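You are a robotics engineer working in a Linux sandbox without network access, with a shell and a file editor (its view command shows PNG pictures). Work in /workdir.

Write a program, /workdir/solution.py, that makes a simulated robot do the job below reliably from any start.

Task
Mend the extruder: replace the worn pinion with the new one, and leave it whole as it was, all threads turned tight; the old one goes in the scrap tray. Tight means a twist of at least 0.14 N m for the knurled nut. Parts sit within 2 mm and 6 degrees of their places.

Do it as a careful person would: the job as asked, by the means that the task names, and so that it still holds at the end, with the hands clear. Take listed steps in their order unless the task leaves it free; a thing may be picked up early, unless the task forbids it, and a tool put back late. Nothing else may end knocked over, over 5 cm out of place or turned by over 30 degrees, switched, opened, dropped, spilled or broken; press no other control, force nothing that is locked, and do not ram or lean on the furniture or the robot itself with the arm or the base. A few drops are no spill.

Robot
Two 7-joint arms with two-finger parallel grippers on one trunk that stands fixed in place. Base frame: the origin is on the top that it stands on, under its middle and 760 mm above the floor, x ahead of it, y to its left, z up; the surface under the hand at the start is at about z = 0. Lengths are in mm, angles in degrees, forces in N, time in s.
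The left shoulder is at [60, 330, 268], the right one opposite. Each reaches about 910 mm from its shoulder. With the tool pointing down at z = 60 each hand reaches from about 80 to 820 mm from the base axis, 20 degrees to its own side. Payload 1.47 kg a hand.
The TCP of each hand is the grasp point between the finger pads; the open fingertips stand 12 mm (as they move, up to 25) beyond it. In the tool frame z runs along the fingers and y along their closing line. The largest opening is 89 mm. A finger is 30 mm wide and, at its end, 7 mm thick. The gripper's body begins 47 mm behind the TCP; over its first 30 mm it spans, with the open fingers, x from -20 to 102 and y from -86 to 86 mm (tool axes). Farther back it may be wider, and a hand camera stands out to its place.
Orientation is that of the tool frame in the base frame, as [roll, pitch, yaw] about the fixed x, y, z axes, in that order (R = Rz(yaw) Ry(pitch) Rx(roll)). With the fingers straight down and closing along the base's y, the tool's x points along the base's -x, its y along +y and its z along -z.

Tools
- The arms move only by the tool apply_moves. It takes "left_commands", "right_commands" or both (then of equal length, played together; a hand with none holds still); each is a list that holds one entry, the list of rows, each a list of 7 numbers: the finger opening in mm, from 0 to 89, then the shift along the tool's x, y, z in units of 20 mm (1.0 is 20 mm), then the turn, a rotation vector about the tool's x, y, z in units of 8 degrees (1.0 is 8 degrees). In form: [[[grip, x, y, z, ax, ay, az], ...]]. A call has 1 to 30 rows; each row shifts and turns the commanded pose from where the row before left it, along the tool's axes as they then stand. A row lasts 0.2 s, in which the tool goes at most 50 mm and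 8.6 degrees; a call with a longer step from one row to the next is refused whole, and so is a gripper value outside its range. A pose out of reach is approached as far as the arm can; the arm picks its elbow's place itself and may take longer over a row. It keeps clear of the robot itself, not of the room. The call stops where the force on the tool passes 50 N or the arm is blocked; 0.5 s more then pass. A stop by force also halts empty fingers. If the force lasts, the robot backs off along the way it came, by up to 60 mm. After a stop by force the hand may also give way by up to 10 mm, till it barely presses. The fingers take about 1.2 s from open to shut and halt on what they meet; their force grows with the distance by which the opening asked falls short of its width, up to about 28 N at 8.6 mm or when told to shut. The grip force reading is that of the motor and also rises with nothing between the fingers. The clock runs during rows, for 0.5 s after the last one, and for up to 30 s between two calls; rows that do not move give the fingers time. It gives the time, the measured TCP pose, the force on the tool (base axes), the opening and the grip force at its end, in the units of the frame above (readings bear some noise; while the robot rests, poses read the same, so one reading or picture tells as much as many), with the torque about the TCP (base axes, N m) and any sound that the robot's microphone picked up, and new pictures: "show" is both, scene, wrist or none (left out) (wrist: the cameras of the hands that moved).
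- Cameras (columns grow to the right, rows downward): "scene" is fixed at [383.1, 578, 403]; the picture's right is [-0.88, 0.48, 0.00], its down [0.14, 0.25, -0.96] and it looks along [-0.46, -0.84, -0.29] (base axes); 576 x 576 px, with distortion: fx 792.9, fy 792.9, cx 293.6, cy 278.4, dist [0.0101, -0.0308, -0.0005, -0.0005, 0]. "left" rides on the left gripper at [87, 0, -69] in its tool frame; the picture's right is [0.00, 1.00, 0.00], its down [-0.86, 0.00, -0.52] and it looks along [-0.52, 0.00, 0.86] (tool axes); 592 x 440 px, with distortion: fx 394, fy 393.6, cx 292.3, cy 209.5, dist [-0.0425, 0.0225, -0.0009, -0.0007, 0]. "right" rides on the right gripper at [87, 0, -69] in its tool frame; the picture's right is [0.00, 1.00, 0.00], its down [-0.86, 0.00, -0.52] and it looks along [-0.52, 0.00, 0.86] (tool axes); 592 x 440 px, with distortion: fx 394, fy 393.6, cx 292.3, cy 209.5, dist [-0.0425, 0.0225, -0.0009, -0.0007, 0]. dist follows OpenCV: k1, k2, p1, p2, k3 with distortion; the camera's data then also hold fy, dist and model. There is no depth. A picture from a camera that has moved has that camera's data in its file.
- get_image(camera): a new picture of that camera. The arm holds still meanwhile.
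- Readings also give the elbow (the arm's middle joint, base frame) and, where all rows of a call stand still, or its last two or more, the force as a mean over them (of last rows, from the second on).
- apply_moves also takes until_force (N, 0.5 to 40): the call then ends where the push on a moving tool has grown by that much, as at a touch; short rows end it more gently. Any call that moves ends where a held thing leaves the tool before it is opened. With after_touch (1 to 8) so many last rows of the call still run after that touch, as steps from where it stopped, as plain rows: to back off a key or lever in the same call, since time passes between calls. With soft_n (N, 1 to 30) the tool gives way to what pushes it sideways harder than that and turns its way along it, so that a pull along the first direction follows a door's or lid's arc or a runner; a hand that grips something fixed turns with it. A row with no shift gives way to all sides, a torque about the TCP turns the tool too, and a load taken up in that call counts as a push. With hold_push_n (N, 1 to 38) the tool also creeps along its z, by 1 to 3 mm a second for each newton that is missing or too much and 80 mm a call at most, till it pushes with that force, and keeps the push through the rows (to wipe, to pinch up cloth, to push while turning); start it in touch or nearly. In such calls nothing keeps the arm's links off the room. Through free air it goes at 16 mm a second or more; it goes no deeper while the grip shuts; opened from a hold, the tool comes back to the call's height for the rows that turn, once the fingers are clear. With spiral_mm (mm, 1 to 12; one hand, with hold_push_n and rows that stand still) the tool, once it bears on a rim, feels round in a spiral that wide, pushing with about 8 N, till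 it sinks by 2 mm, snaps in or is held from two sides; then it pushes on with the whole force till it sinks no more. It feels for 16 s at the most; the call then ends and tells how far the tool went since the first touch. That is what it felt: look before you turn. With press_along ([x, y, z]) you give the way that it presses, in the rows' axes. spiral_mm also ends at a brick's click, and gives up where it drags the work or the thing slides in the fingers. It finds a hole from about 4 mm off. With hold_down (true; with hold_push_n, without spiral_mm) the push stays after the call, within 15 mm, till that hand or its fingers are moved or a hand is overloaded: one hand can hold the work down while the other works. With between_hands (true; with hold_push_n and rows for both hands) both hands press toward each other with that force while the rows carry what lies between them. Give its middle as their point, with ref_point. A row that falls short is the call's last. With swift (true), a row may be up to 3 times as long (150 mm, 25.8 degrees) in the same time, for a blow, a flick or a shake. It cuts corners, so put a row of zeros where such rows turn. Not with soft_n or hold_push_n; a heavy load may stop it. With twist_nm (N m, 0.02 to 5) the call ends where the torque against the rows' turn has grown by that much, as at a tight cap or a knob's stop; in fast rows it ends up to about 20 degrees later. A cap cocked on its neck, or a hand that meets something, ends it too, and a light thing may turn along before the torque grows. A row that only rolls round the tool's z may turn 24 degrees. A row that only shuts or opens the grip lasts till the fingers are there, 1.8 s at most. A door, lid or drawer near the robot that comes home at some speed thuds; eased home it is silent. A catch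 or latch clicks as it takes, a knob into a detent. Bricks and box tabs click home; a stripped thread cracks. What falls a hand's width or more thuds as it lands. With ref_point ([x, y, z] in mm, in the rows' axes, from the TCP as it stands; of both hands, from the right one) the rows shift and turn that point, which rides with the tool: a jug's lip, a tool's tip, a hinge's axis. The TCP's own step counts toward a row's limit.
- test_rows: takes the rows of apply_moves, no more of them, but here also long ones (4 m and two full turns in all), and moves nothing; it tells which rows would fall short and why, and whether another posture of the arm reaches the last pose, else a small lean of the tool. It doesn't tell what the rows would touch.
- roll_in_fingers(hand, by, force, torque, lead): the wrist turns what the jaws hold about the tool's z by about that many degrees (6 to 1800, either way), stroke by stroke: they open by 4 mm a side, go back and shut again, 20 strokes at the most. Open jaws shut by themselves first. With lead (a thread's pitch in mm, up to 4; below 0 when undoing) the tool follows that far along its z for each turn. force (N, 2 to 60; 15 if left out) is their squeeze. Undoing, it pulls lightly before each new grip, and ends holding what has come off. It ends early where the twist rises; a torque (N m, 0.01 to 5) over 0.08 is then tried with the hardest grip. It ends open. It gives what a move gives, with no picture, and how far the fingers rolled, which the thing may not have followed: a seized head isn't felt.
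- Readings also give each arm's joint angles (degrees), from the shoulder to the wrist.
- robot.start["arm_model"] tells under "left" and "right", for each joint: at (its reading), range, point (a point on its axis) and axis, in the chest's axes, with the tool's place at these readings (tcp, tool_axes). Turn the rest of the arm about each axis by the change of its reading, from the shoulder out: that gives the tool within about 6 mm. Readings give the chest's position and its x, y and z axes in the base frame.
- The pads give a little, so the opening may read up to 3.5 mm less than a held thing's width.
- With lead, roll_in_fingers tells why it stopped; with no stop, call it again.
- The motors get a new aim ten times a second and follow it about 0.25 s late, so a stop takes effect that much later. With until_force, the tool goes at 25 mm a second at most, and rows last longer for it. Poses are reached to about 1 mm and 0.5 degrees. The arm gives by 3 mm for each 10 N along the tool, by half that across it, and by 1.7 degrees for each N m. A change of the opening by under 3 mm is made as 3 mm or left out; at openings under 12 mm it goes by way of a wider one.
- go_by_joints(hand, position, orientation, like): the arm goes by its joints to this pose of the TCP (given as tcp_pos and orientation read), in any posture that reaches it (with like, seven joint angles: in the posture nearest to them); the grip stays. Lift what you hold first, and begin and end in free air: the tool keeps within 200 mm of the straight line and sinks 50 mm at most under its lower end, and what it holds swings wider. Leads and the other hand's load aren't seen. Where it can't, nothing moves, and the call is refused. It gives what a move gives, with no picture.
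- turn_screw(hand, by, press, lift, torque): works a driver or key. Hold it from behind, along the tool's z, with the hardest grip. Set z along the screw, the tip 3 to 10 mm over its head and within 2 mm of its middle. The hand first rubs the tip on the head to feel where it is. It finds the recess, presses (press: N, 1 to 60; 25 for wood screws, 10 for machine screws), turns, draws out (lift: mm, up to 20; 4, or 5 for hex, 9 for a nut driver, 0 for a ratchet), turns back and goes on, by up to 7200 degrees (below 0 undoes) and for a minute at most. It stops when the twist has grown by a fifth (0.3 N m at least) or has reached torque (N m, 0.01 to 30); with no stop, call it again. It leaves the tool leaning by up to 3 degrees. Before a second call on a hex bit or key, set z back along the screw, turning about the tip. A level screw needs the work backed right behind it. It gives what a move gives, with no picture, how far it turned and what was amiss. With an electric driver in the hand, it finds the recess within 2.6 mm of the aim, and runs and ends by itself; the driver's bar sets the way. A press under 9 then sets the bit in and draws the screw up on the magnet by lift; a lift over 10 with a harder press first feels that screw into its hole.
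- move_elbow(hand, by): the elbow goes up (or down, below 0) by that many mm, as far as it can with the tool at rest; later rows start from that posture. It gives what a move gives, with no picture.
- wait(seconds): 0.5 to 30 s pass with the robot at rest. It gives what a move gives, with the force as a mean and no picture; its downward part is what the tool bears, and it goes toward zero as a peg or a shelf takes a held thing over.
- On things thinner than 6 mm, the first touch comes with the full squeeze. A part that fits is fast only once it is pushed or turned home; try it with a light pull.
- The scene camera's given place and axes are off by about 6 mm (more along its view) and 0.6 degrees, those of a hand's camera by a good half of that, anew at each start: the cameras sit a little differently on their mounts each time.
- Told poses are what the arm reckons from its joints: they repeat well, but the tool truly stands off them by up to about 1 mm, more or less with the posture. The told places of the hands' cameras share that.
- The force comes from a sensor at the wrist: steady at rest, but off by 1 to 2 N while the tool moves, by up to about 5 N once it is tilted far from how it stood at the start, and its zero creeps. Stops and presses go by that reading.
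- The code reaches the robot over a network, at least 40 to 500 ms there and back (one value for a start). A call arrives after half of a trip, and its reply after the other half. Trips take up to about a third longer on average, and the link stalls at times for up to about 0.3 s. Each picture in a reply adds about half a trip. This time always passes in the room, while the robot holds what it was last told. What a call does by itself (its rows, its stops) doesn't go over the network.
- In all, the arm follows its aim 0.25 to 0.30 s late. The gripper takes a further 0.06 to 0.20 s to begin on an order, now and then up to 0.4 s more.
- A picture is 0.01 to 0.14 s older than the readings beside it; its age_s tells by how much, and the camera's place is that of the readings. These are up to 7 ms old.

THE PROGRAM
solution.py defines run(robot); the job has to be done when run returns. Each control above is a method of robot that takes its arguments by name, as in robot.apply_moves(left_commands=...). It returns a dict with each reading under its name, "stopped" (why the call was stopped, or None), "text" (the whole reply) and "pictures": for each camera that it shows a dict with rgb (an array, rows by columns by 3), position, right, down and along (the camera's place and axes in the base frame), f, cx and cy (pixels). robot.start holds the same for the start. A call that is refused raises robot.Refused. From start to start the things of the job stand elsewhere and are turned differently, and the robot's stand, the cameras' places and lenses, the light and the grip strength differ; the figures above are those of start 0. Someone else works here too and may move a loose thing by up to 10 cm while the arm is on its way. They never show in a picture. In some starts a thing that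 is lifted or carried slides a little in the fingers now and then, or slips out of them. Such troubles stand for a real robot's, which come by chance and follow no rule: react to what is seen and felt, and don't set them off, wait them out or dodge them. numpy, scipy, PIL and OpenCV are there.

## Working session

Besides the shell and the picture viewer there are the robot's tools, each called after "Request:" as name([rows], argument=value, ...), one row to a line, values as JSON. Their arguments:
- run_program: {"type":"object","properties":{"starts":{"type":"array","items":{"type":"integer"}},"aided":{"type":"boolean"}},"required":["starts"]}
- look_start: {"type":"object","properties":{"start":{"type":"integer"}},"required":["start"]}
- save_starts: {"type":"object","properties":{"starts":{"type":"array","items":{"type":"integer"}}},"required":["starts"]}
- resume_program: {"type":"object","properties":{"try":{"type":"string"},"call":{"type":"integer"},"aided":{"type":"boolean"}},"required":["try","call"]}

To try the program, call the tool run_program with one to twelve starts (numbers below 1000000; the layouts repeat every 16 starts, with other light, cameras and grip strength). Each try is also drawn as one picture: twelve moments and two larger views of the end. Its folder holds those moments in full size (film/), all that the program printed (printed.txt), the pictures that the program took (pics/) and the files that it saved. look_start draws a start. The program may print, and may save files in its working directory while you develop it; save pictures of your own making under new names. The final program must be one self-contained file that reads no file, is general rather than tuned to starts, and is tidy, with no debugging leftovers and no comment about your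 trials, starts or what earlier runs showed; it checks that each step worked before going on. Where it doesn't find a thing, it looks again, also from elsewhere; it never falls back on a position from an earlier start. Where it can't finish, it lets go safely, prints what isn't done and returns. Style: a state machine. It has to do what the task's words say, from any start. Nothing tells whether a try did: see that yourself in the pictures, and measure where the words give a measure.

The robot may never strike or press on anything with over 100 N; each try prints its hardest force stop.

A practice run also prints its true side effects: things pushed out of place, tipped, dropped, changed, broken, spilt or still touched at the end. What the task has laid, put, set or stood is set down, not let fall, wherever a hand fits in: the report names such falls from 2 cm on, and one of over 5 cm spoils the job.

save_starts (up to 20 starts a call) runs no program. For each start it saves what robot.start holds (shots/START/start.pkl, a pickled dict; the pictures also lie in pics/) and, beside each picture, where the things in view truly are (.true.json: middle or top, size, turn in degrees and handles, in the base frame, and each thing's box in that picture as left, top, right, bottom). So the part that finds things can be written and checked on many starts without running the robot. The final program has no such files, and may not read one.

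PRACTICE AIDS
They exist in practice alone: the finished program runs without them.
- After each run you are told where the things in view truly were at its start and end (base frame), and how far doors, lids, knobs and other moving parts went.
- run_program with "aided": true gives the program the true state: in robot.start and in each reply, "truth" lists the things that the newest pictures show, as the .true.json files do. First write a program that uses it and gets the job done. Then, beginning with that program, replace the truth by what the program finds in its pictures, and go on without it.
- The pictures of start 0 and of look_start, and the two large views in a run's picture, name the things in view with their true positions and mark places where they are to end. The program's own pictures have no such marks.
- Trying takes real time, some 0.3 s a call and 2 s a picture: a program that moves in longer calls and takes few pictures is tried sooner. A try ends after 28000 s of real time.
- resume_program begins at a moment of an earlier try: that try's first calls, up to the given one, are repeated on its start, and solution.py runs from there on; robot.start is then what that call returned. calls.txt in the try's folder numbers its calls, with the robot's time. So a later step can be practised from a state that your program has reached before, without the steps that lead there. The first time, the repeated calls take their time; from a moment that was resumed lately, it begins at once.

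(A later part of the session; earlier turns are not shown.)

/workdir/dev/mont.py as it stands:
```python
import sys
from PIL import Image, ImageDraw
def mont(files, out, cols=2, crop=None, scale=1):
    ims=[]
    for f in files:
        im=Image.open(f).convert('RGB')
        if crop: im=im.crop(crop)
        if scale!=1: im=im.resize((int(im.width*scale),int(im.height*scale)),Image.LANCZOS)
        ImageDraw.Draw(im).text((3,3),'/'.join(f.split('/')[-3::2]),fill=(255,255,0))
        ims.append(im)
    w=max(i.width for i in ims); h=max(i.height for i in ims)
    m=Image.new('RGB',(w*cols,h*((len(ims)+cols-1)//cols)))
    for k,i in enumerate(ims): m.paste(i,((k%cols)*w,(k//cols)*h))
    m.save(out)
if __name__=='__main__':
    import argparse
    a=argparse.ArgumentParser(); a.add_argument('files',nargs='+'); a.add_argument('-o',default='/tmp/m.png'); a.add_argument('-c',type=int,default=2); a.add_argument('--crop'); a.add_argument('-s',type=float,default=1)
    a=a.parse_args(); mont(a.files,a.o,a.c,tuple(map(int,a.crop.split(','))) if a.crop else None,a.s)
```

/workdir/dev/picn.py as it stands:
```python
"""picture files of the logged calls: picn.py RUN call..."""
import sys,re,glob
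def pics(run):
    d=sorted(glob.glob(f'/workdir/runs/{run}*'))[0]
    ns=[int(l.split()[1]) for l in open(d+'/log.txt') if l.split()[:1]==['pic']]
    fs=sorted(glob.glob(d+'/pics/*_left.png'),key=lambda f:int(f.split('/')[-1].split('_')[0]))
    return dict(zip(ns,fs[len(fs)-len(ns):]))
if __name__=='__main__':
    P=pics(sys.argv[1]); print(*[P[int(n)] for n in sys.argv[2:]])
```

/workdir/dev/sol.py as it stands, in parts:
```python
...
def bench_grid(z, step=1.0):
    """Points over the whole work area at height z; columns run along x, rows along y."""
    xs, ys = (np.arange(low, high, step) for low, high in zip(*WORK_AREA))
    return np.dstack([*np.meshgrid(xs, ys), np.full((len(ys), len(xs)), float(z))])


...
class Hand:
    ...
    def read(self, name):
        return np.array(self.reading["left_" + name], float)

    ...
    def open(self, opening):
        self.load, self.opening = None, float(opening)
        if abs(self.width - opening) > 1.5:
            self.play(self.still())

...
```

View /tmp/m.png

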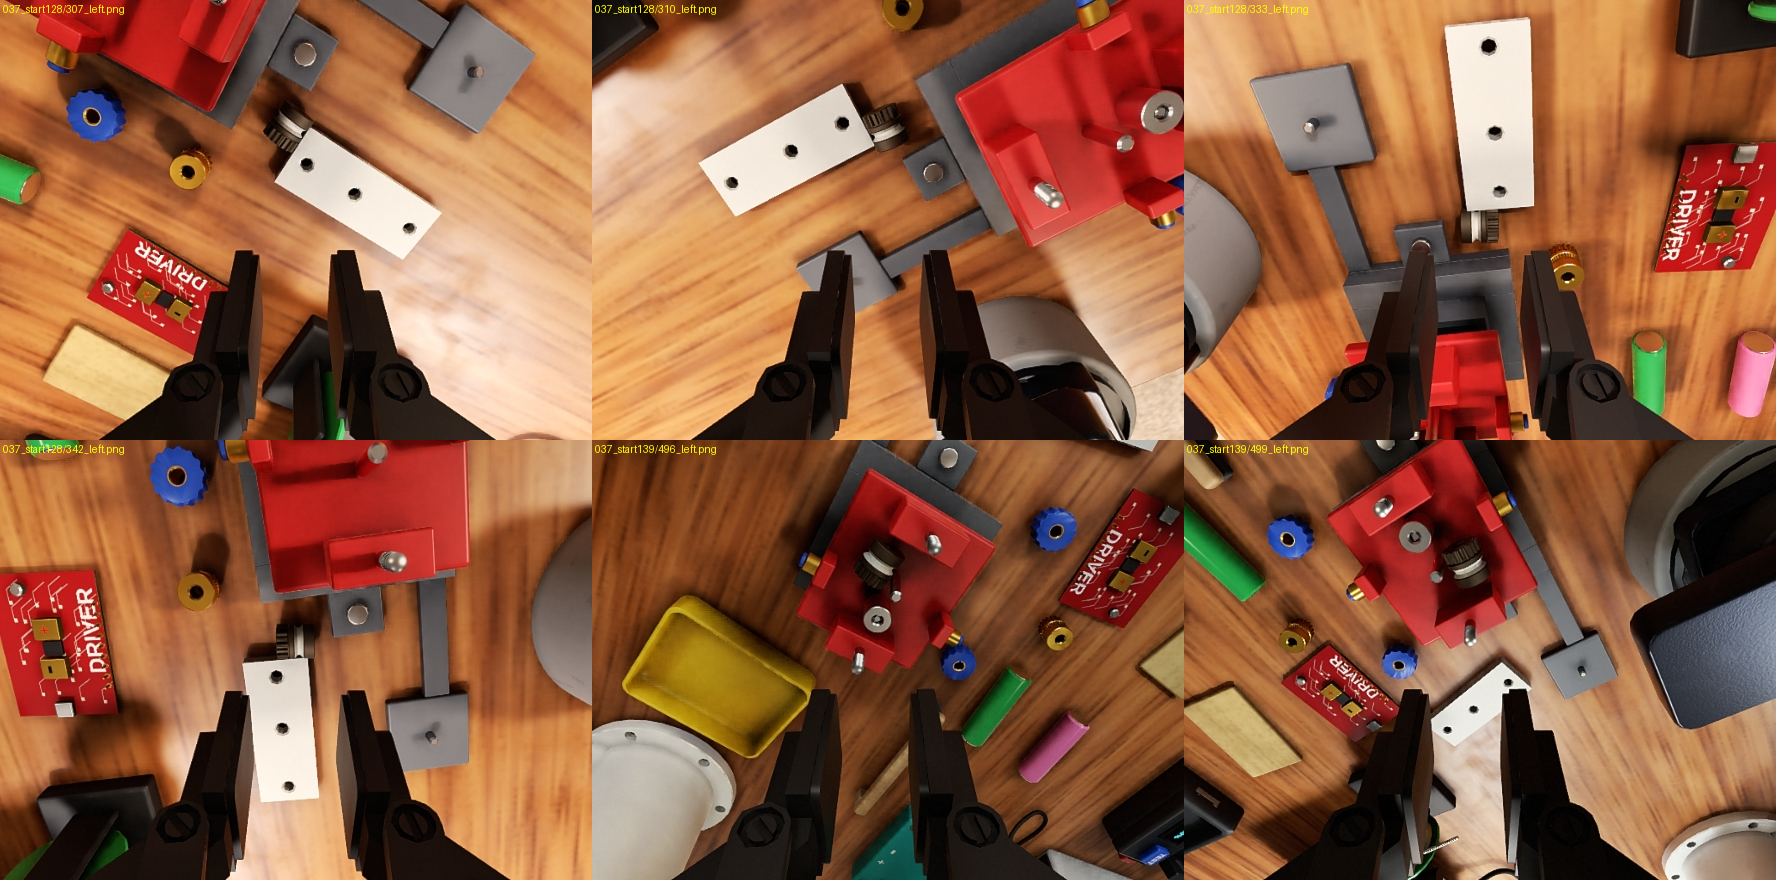

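```bash
cd /workdir && awk '/## DROP/{n++} n==1' runs/037_start139/log.txt | grep -v "^    pic\|choose \[60\]\|  sight" | grep "choose\|stopped\|close_on\|inspect\|guesses\|heard" | grep -v "^Setback\|^!!" | sed 's/the force on the tool changed.*/TOUCH/; s/{.until_force.: \([0-9.]*\)}/uf\1/' | cut -c1-190 | awk 'NR<=26 || NR>=88' | head -90
```

```text
  guesses <worn pinion [133.8 -96.2 105.6] 90.0 hold [ 0.2  0.  24.3]> [  ] [0.00 25.00 50.00] [133.8 -96.2 105.6] -> [[120. -66.  50.] [-45.  21.   0.] [135. -50.   0.]]
  inspect <worn pinion [121. -66.  50.] -5.8 lying hold [ 0.2  0.  24.3]> [120. -66.  50.] -> True
  choose [20] 28.00 60 -> [P([121.3 -62.8  80.7] -96 30) [P([  20.5 -202.3  185.6] 0 20) P([124.4 -32.9 132.6] -96 30) P([124.4 -32.9 132.6] -96 30)]]
    469 658.1  7 [122.7, -61.0, 86.6] [179.6, -30.0, -95.8] F [0.1, 0.7, -0.5] Tz -0.01 w 27.9 J7 19.4 uf4.0  stopped in row 7 (left hand): TOUCH
  close_on <worn pinion [122. -67.  50.] -5.8 lying hold [ 0.2  0.  24.3]> P([122.3 -63.8  80.7] -96 30) 28.00 -> False
  choose [20] 28.00 60 -> [P([118.8 -66.7  79.5] -6 15) [P([124.  -40.1 130. ] -96 30) P([103.3 -65.1 137.5] -6 15) P([103.3 -65.1 137.5] -6 15)]]
    478 669.1  8 [113.1, -65.8, 94.5] [-179.7, -15.1, -6.1] F [0.2, 0.7, -0.2] Tz -0.02 w 27.9 J7 102.0 uf4.0  stopped in row 3 (left hand): TOUCH
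  close_on <worn pinion [121. -66.  50.] -5.8 lying hold [ 0.2  0.  24.3]> P([117.8 -65.7  79.5] -6 15) 28.00 -> False
  choose [20] 28.00 60 -> [P([124.2 -66.3  80.7] -186 30) [P([103.5 -64.6 133.6] -6 15) P([154.1 -69.4 132.6] -186 30) P([154.1 -69.4 132.6] -186 30)]]
    486 681.2  2 [135.7, -67.9, 101.0] [-180.0, -29.7, 174.1] F [0.1, 0.2, -0.2] Tz 0.02 w 27.9 J7 -85.9 uf7  stopped in row 2 (left hand): TOUCH
  choose [20] 28.00 60 -> [P([124.2 -67.3  80.7] -186 30) [P([155.2 -70.  135.8] -186 30) P([154.1 -70.4 132.6] -186 30) P([154.1 -70.4 132.6] -186 30)]]
    495 689.6  2 [136.8, -68.1, 100.7] [179.8, -29.8, 174.2] F [0.0, 0.3, 0.1] Tz 0.0 w 27.9 J7 -86.2 uf7  stopped in row 2 (left hand): TOUCH
  choose [20] 28.00 60 -> [P([122.  -67.   76.5] -96 0) [P([156.8 -69.1 135.5] -186 30) P([122.  -67.  136.5] -96 0) P([122.  -67.  136.5] -96 0)]]
    503 699.7  8 [120.9, -63.1, 93.5] [-179.9, -0.2, -95.7] F [0.1, 0.8, -0.3] Tz 0.01 w 27.9 J7 -1.8 uf4.0  stopped in row 2 (left hand): TOUCH
  close_on <worn pinion [121. -63.  50.] -5.8 lying hold [ 0.2  0.  24.3]> P([121.  -63.   76.5] -96 0) 28.00 -> False
  choose [20] 28.00 60 -> [P([117.8 -62.7  79.5] -6 15) [P([120.3 -62.6 133.6] -96 0) P([102.3 -61.1 137.5] -6 15) P([102.3 -61.1 137.5] -6 15)]]
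    515 711.1  8 [112.8, -65.7, 94.3] [179.8, -15.1, -5.4] F [0.4, 0.8, -0.3] Tz -0.02 w 27.9 J7 103.3 uf4.0  stopped in row 4 (left hand): TOUCH
  close_on <worn pinion [120. -66.  50.] -5.8 lying hold [ 0.2  0.  24.3]> P([116.8 -65.7  79.5] -6 15) 28.00 -> False
  choose [20] 28.00 60 -> [P([123.2 -66.3  80.7] -186 30) [P([102.  -64.3 132.5] -5 15) P([153.1 -69.4 132.6] -186 30) P([153.1 -69.4 132.6] -186 30)]]
    523 723.6  2 [136.7, -67.5, 100.9] [179.8, -30.0, 174.5] F [0.3, 0.4, 0.2] Tz -0.01 w 27.9 J7 -82.8 uf7  stopped in row 2 (left hand): TOUCH
  choose [20] 28.00 60 -> [P([122.  -66.   76.5] -96 0) [P([156.5 -69.1 135.7] -186 30) P([122.  -66.  136.5] -96 0) P([122.  -66.  136.5] -96 0)]]
    531 733.8  8 [121.1, -62.2, 93.6] [180.0, 0.0, -96.1] F [0.4, 0.6, -0.2] Tz 0.01 w 27.9 J7 7.6 uf4.0  stopped in row 2 (left hand): TOUCH
  close_on <worn pinion [121. -62.  50.] -5.8 lying hold [ 0.2  0.  24.3]> P([121.  -62.   76.5] -96 0) 28.00 -> False
  choose [20] 28.00 60 -> [P([110.1 -60.9  76.5] -186 0) [P([121.7 -61.9 134.3] -96 0) P([110.1 -60.9 136.5] -186 0) P([110.1 -60.9 136.5] -186 0)]]
    540 744.6  8 [111.5, -63.8, 93.6] [-180.0, 0.0, 173.9] F [0.2, 0.3, -0.4] Tz 0.02 w 27.9 J7 -64.5 uf4.0  stopped in row 3 (left hand): TOUCH
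  close_on <worn pinion [123. -64.  50.] -5.8 lying hold [ 0.2  0.  24.3]> P([112.1 -62.9  76.5] -186 0) 28.00 -> False
    747 1007.1  8 [110.7, -60.6, 93.2] [-180.0, 0.2, 174.2] F [0.2, 0.6, -0.3] Tz 0.03 w 27.9 J7 -102.9 uf4.0  stopped in row 3 (left hand): TOUCH
  close_on <worn pinion [122. -61.  50.] -5.8 lying hold [ 0.2  0.  24.3]> P([111.1 -59.9  76.5] -186 0) 28.00 -> False
  choose [20] 28.00 60 -> [P([123.1 -50.1  76.5] -96 0) [P([110.6 -60.  133.4] -186 -0) P([123.1 -50.1 136.5] -96 0) P([123.1 -50.1 136.5] -96 0)]]
    756 1017.8  8 [121.1, -48.3, 93.4] [-180.0, 0.0, -95.5] F [-0.1, 0.9, 0.1] Tz 0.03 w 27.9 J7 -15.4 uf4.0  stopped in row 3 (left hand): TOUCH
  close_on <worn pinion [120. -59.  50.] -5.8 lying hold [ 0.2  0.  24.3]> P([121.1 -48.1  76.5] -96 0) 28.00 -> False
  choose [20] 28.00 60 -> [P([109.1 -57.9  76.5] -6 0) [P([121.4 -48.3 133.8] -95 0) P([109.1 -57.9 136.5] -6 0) P([109.1 -57.9 136.5] -6 0)]]
    765 1028.6  8 [109.3, -61.4, 93.1] [-179.8, 0.1, -5.5] F [0.0, 0.6, -0.5] Tz 0.03 w 27.9 J7 76.8 uf4.0  stopped in row 3 (left hand): TOUCH
  close_on <worn pinion [120. -62.  50.] -5.8 lying hold [ 0.2  0.  24.3]> P([109.1 -60.9  76.5] -6 0) 28.00 -> False
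  choose [20] 28.00 60 -> [P([118.9 -72.9  76.5] -96 0) [P([109.1 -61.  133.6] -5 -0) P([118.9 -72.9 136.5] -96 0) P([118.9 -72.9 136.5] -96 0)]]
    774 1039.8  8 [119.0, -71.4, 91.3] [-179.8, 0.3, -95.9] F [1.0, 0.5, 0.0] Tz 0.01 w 28.3 J7 -13.6 uf4.0  stopped in row 4 (left hand): TOUCH
  close_on <worn pinion [120. -60.  50.] -5.8 lying hold [ 0.2  0.  24.3]> P([118.9 -70.9  76.5] -96 0) 28.00 -> False
  choose [20] 28.00 60 -> [P([123.2 -60.3  80.7] -186 30) [P([118.4 -70.8 131.9] -96 -0) P([153.1 -63.4 132.6] -186 30) P([153.1 -63.4 132.6] -186 30)]]
    780 1048.5  8 [137.3, -63.1, 109.2] [179.8, -29.8, 174.6] F [0.7, 0.6, 0.7] Tz 0.04 w 27.9 J7 -137.6 uf7  stopped in row 8 (left hand): TOUCH
  choose [20] 28.00 60 -> [P([106.1 -59.9  76.5] -186 0) [P([158.  -64.7 144.1] -186 30) P([106.1 -59.9 136.5] -186 0) P([106.1 -59.9 136.5] -186 0)]]
    788 1057.2  7 [107.5, -60.7, 93.4] [179.9, 0.0, 174.3] F [0.0, 0.9, -0.5] Tz 0.02 w 27.9 J7 -103.0 uf4.0  stopped in row 3 (left hand): TOUCH
  close_on <worn pinion [118. -61.  50.] -5.8 lying hold [ 0.2  0.  24.3]> P([107.1 -59.9  76.5] -186 0) 28.00 -> False
  choose [20] 28.00 60 -> [P([107.1 -59.9  76.5] -6 0) [P([106.7 -60.  133.4] -186 0) P([107.1 -59.9 136.5] -6 0) P([107.1 -59.9 136.5] -6 0)]]
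    797 1070.2  8 [105.7, -59.7, 93.4] [-179.9, 0.0, -6.0] F [-0.1, 0.8, -0.3] Tz 0.03 w 27.9 J7 76.3 uf4.0  stopped in row 3 (left hand): TOUCH
  close_on <worn pinion [117. -61.  50.] -5.8 lying hold [ 0.2  0.  24.3]> P([106.1 -59.9  76.5] -6 0) 28.00 -> False
  choose [20] 28.00 60 -> [P([106.1 -59.9  76.5] -186 0) [P([105.5 -59.3 133.5] -6 0) P([106.1 -59.9 136.5] -186 0) P([106.1 -59.9 136.5] -186 0)]]
    806 1083.5  8 [106.7, -59.4, 93.2] [-179.9, 0.0, 174.4] F [0.1, 0.8, -0.3] Tz 0.04 w 27.9 J7 -103.2 uf4.0  stopped in row 3 (left hand): TOUCH
  close_on <worn pinion [118. -60.  50.] -5.8 lying hold [ 0.2  0.  24.3]> P([107.1 -58.9  76.5] -186 0) 28.00 -> False
  choose [20] 28.00 60 -> [P([119.1 -49.1  76.5] -96 0) [P([107.4 -59.1 133.1] -186 0) P([119.1 -49.1 136.5] -96 0) P([119.1 -49.1 136.5] -96 0)]]
    815 1094.2  8 [118.2, -48.6, 93.4] [179.9, 0.0, -96.2] F [2.7, -0.2, 0.2] Tz -0.01 w 28.3 J7 -17.0 uf4.0  stopped in row 3 (left hand): TOUCH
  close_on <worn pinion [117. -59.  50.] -5.8 lying hold [ 0.2  0.  24.3]> P([118.1 -48.1  76.5] -96 0) 28.00 -> False
  choose [20] 28.00 60 -> [P([106.1 -57.9  76.5] -6 0) [P([117.7 -47.9 133.3] -96 0) P([106.1 -57.9 136.5] -6 0) P([106.1 -57.9 136.5] -6 0)]]
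    819 1100.3 T1 16 [106.4, -58.5, 135.9] [-179.9, 0.1, -6.0] F [0.3, 0.8, -0.9] Tz 0.02 w 27.9 J7 71.6  {'heard': 'thud, thud, thud, thud'} 
  guesses <worn pinion [117. -59.  50.] -5.8 lying hold [ 0.2  0.  24.3]> [] [0.00] [117. -59.  50.] -> [[  43. -166.    0.] [ 122. -187.    0.]]
  inspect <worn pinion [  43. -166.    0.] -5.8 lying hold [ 0.2  0.  24.3]> [  43. -166.    0.] -> False
  inspect <worn pinion [ 122. -187.    0.] -5.8 lying hold [ 0.2  0.  24.3]> [ 122. -187.    0.] -> False
  guesses <worn pinion [ 122. -187.    0.] -5.8 lying hold [ 0.2  0.  24.3]> [  ] [0.00] [117. -59.  50.] -> [[ 131. -128.    0.] [ 49. 289.   0.] [319. 201.   0.]]
    912 1172.0 T1 8 [282.6, 140.0, 76.9] [-179.8, -29.9, 60.3] F [-3.7, 0.6, -0.2] Tz -0.02 w 27.9 J7 146.2  {'heard': 'click'} 
  inspect <worn pinion [319. 201.   0.] -5.8 lying hold [ 0.2  0.  24.3]> [319. 201.   0.] -> False
  inspect <worn pinion [ 19. 272.   0.] -5.8 lying hold [ 0.2  0.  24.3]> [ 19. 272.   0.] -> False
  guesses <worn pinion [ 19. 272.   0.] -5.8 lying hold [ 0.2  0.  24.3]> [  ] [0.00] [117. -59.  50.] -> [[ 132. -127.    0.] [-16.  -9.   0.] [ 120. -181.    0.]]
  inspect <worn pinion [ 132. -127.    0.] -5.8 lying hold [ 0.2  0.  24.3]> [ 132. -127.    0.] -> False
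  File "solution.py", line 1043, in choose
    if self.inspect(part, guess) and is_free(part.place, among_clutter):
  File "solution.py", line 1110, in inspect
    self.hand.move(*self.choose(options, self.hand.width, 0.0)[1])
  File "solution.py", line 1043, in choose
```

```bash
cd /workdir && f() { grep -v "^    pic\|choose \[60\]" | grep "choose\|stopped\|close_on\|inspect\|guesses\|heard\|sight" | grep -v "^Setback\|^!!" | sed 's/the force on the tool changed.*/TOUCH/; s/{.until_force.: \([0-9.]*\)}/uf\1/; s/hold \[[^]]*\]//; s/ \[P(.*//; s/Tz.*J7//' | cut -c1-150; }; awk '/## DROP/{n++} n==1' runs/037_start20/log.txt | f | head -16; echo; awk '/## DROP/{n++} n==3' runs/037_start141/log.txt | f | grep -v sight | head -32;  python3 dev/mont.py $(python3 dev/picn.py 037_start20 $(awk '/## DROP/{n++} n==1' runs/037_start20/log.txt | grep "^    pic" | awk 'NR==4||NR==5||NR==9{print $2}')) $(python3 dev/picn.py 037_start141 $(awk '/## DROP/{n++} n==3' runs/037_start141/log.txt | grep "^    pic" | awk 'NR==4||NR==6||NR==7{print $2}')) -c 3 -s 0.8
```

```text
  guesses <worn pinion [124.8   1.8 107.4] 90.0 > [  ] [0.00 25.00 50.00] [124.8   1.8 107.4] -> [[107.  -4.  50.]]
  inspect <worn pinion [107.  -4.  50.] -18.6 lying > [107.  -4.  50.] -> True
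  choose [20] 28.00 60 ->
  sight <worn pinion [108.  -4.  50.] -18.6 lying >  -> True
    360 729.2  7 [114.8, 16.4, 111.1] [179.9, -30.1, -108.5] F [0.6, 0.0, 0.5]  -84.9 uf7  stopped in row 7 (left hand): TOUCH
  choose [20] 28.00 60 ->
  sight <worn pinion [107.  -6.  50.] -18.6 lying >  -> True
  sight <worn pinion [106.  -8.  50.] -18.6 lying >  -> True
    368 746.9  7 [103.0, -18.7, 86.6] [179.9, 0.1, 71.7] F [0.4, -0.2, 0.5]  108.4 uf4.0  stopped in row 6 (left hand): TOUCH
  close_on <worn pinion [106.  -8.  50.] -18.6 lying > P([102.5 -18.4  76.5] 71 0) 28.00 -> False
  sight <nut [200.8 -12.6   0. ] 109.9 >  -> True
  sight <nut [278.2 -29.7   0. ] -25.4 >  -> False
  sight <cover [183.3  80.1   0. ] -105.0 >  -> False
  sight <new pinion [207.9 -62.8   0. ] -0.4 >  -> True
  choose [20] 28.00 60 ->
  sight <worn pinion [109.   0.  50.] -18.6 lying >  -> True

  guesses <new pinion [161.1 -34.1 102.9] 89.7 > [  ] [0.00 25.00 50.00] [161.1 -34.1 102.9] -> [[147. -21.  50.]]
  inspect <new pinion [147.2 -21.1  48.7] 89.7 > [147. -21.  50.] -> True
  choose [144] 28.00 60 ->
    558 828.4  8 [146.3, -21.4, 92.6] [179.9, 0.4, -30.0] F [-0.3, 0.0, 0.7]  49.7 uf4.0  stopped in row 6 (left hand): TOUCH
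  close_on <new pinion [146.6 -20.6  48.7] 89.7 > P([146.6 -20.6  81.7] -30 0) 28.00 -> False
  choose [144] 28.00 60 ->
    567 844.6  7 [148.2, -21.4, 93.0] [-179.7, -0.2, 150.0] F [-0.1, 0.3, 0.7]  -122.5 uf4.0  stopped in row 4 (left hand): TOUCH
  close_on <new pinion [148.  -21.4  48.7] 89.7 > P([148.  -21.4  81.7] -210 0) 28.00 -> False
  choose [144] 28.00 60 ->
    576 858.9  8 [147.2, -20.5, 97.7] [-180.0, 0.0, -105.0] F [-0.4, 0.3, 0.3]  -22.7 uf4.0  stopped in row 3 (left hand): TOUCH
  close_on <new pinion [147.2 -20.4  48.7] 89.7 > P([147.2 -20.4  81.7] -105 0) 28.00 -> False
  choose [144] 28.00 60 ->
    585 874.1  8 [147.2, -22.0, 92.5] [-179.8, 0.2, 30.3] F [-0.5, -0.1, 0.6]  107.9 uf4.0  stopped in row 5 (left hand): TOUCH
  close_on <new pinion [146.7 -21.6  48.7] 89.7 > P([146.7 -21.6  81.7] 30 0) 28.00 -> False
  choose [144] 28.00 60 ->
    594 891.6  8 [147.6, -22.1, 91.1] [179.9, -0.3, -165.1] F [-0.2, 0.2, 1.1]  -83.3 uf4.0  stopped in row 6 (left hand): TOUCH
  close_on <new pinion [147.7 -21.6  48.7] 89.7 > P([147.7 -21.6  81.7] -165 0) 28.00 -> False
  choose [144] 28.00 60 ->
    604 910.4  8 [147.2, -23.0, 97.6] [179.8, 0.0, 74.9] F [-0.4, 0.5, 1.3]  151.9 uf4.0  stopped in row 4 (left hand): TOUCH
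  close_on <new pinion [146.9 -22.7  48.7] 89.7 > P([146.9 -22.7  81.7] 75 0) 28.00 -> False
  choose [144] 28.00 60 ->
    614 926.3  8 [157.1, -21.6, 90.3] [-179.8, 0.0, 0.0] F [-0.1, -0.2, 0.1]  76.2 uf4.0  stopped in row 7 (left hand): TOUCH
  close_on <new pinion [146.6 -22.1  48.7] 89.7 > P([157.6 -22.1  81.7] 0 0) 28.00 -> False
  choose [144] 28.00 60 ->
  close_on <new pinion [147.4 -21.9  48.7] 89.7 > P([158.4 -21.9  81.7] -180 0) 28.00 -> True
  choose [144] 28.00 35 <new pinion [147.5 -26.   48.8] 89.7 >  ->
    631 963.8  12 [83.8, -96.2, 31.9] [-179.9, 0.3, 0.2] F [-0.2, 0.2, 0.3]  85.0 uf3.0  stopped in row 11 (left hand): TOUCH
  inspect <new pinion [ 95.8 -96.2   0. ] 269.8 > [ 94.8 -96.1   0. ] -> True
  choose [144] 28.00 60 ->
  close_on <new pinion [ 95.1 -97.1   0. ] 269.8 > P([ 95.1 -97.1  33. ] -135 0) 28.00 -> True
```

View /tmp/m.png

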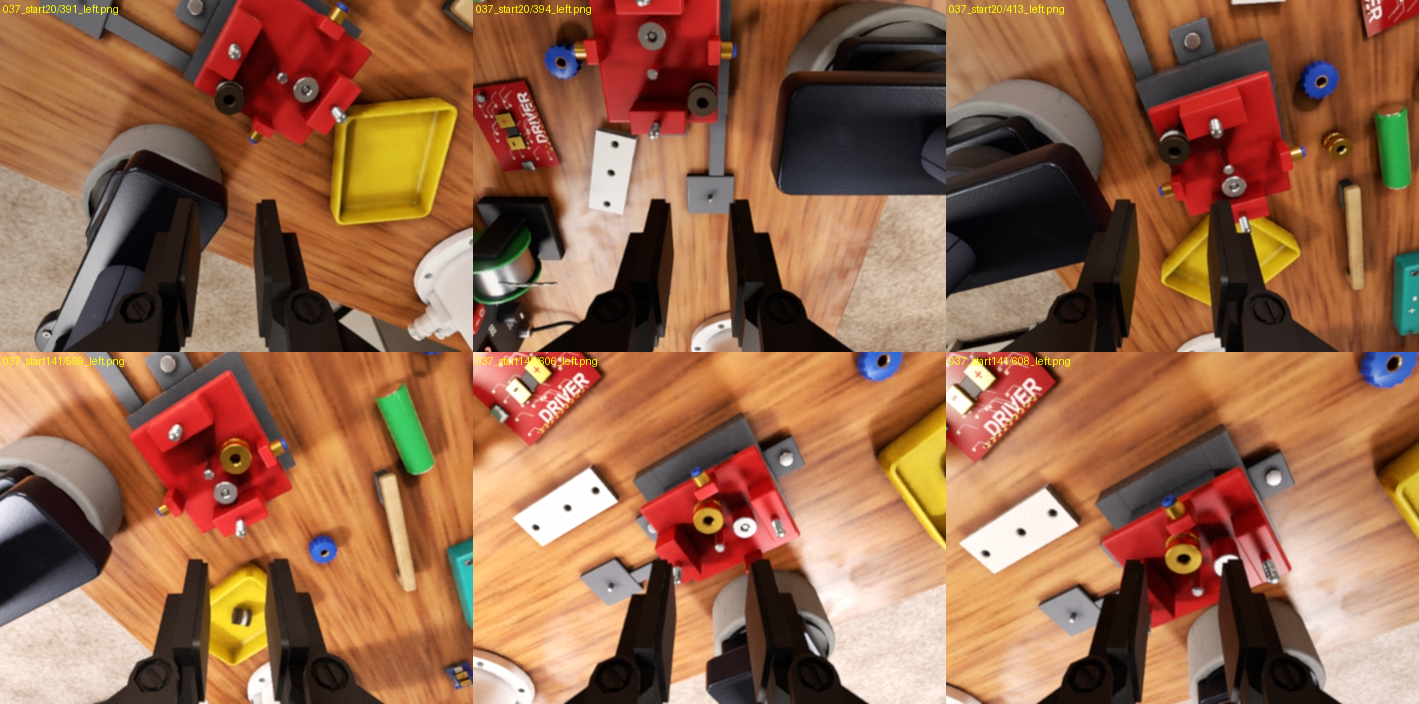

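```bash
cd /workdir && grep -n -B8 -A3 "heard': 'click" runs/037_start139/log.txt | cut -c1-210; ls runs/037_start139/state_* | tail -3; cat > /tmp/t.py <<'E'
import sys; sys.path.insert(0,'/workdir/dev')
from rv import *; from sol import *
import pickle,zlib,base64,glob
ims=[]
for r in ('037_start139','037_start141','037_start128','032_start131'):
    f=sorted(glob.glob(f'/workdir/runs/{r}/state_*'),key=lambda s:int(s.split('_')[-1][:-4]))[-1]
    d=pickle.loads(zlib.decompress(base64.b64decode(open(f).read())))
    c=d['bench']['clutter']; im=cv2.applyColorMap(np.clip(c*1.5,0,255).astype(np.uint8),cv2.COLORMAP_JET)[...,::-1].copy()
    g=bench_grid(0,2.0)
    for x in range(0,400,100): im[:,int((x+45)/2)]//=2
    for y in range(-300,290,100): im[int((y+400)/2)]//=2
    ims.append(cv2.resize(im[::-1],None,fx=2,fy=2,interpolation=0))
Image.fromarray(np.hstack(ims)).save('/tmp/m.png')
E
python3 /tmp/t.py
```

```text
1168-    904 1159.0 T1 9 [165.4, 145.8, 230.2] [-180.0, -25.1, -135.1] F [0.2, 0.5, -0.5] Tz 0.03 w 27.9 J7 -43.7   
1169-    pic 905 pinion[245,-65,9]126/0 cover[178,42,4]-165/0 knurle[201,-17,7]126/0 knurle[204,-112,7]2/0 wornp[-327,-770,-751]-25/0 body[132,-73,45]-90/0
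1170-  guesses <worn pinion [ 122. -187.    0.] -5.8 lying hold [ 0.2  0.  24.3]> [  ] [0.00] [117. -59.  50.] -> [[ 131. -128.    0.] [ 49. 289.   0.] [319. 201.   0.]]
1171-  choose [60] 27.90 0.00 -> [P([258.8 166.3  76.2] 30 30) [P([165.4 145.8 230.2] -135 25) P([190.   0. 160.] -53 10) P([258.8 166.3 140. ] 30 30)]]
1172-    908 1166.3 T2 26 [258.6, 166.2, 140.4] [-180.0, -30.1, 30.0] F [0.2, 0.8, -0.8] Tz -0.01 w 27.9 J7 126.7   
1173-    909 1169.6  13 [258.9, 166.0, 75.0] [-179.9, -30.1, 29.9] F [0.3, 0.8, -0.9] Tz -0.02 w 27.9 J7 135.7 {'until_force': 7}  
1174-    pic 910 pinion[245,-65,9]126/0 cover[178,42,4]-165/0 knurle[201,-17,7]126/0 knurle[204,-112,7]2/0 wornp[-327,-770,-751]-25/0 body[132,-73,45]-90/0
1175-  choose [60] 27.90 0.00 -> [P([284.3 140.8  76.2] 60 30) [P([258.9 166.   75. ] 30 30) P([284.3 140.8  76.2] 60 30) P([284.3 140.8  76.2] 60 30)]]
1176:    912 1172.0 T1 8 [282.6, 140.0, 76.9] [-179.8, -29.9, 60.3] F [-3.7, 0.6, -0.2] Tz -0.02 w 27.9 J7 146.2  {'heard': 'click'} 
1177-    pic 913 pinion[245,-65,9]126/0 cover[178,42,4]-165/0 knurle[201,-17,7]126/0 knurle[204,-112,7]2/0 wornp[-327,-770,-751]-25/0 body[132,-73,45]-90/0
1178-  choose [60] 27.90 0.00 -> [P([258.8 166.3  76.2] 30 30) [P([282.6 140.   76.9] 60 30) P([258.8 166.3  76.2] 30 30) P([258.8 166.3  76.2] 30 30)]]
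1179-    924 1175.2 T10 8 [260.2, 167.2, 75.6] [179.8, -29.8, 30.1] F [0.2, 0.8, -1.0] Tz -0.03 w 27.9 J7 135.7   
runs/037_start139/state_731.b64
runs/037_start139/state_780.b64
runs/037_start139/state_781.b64
```

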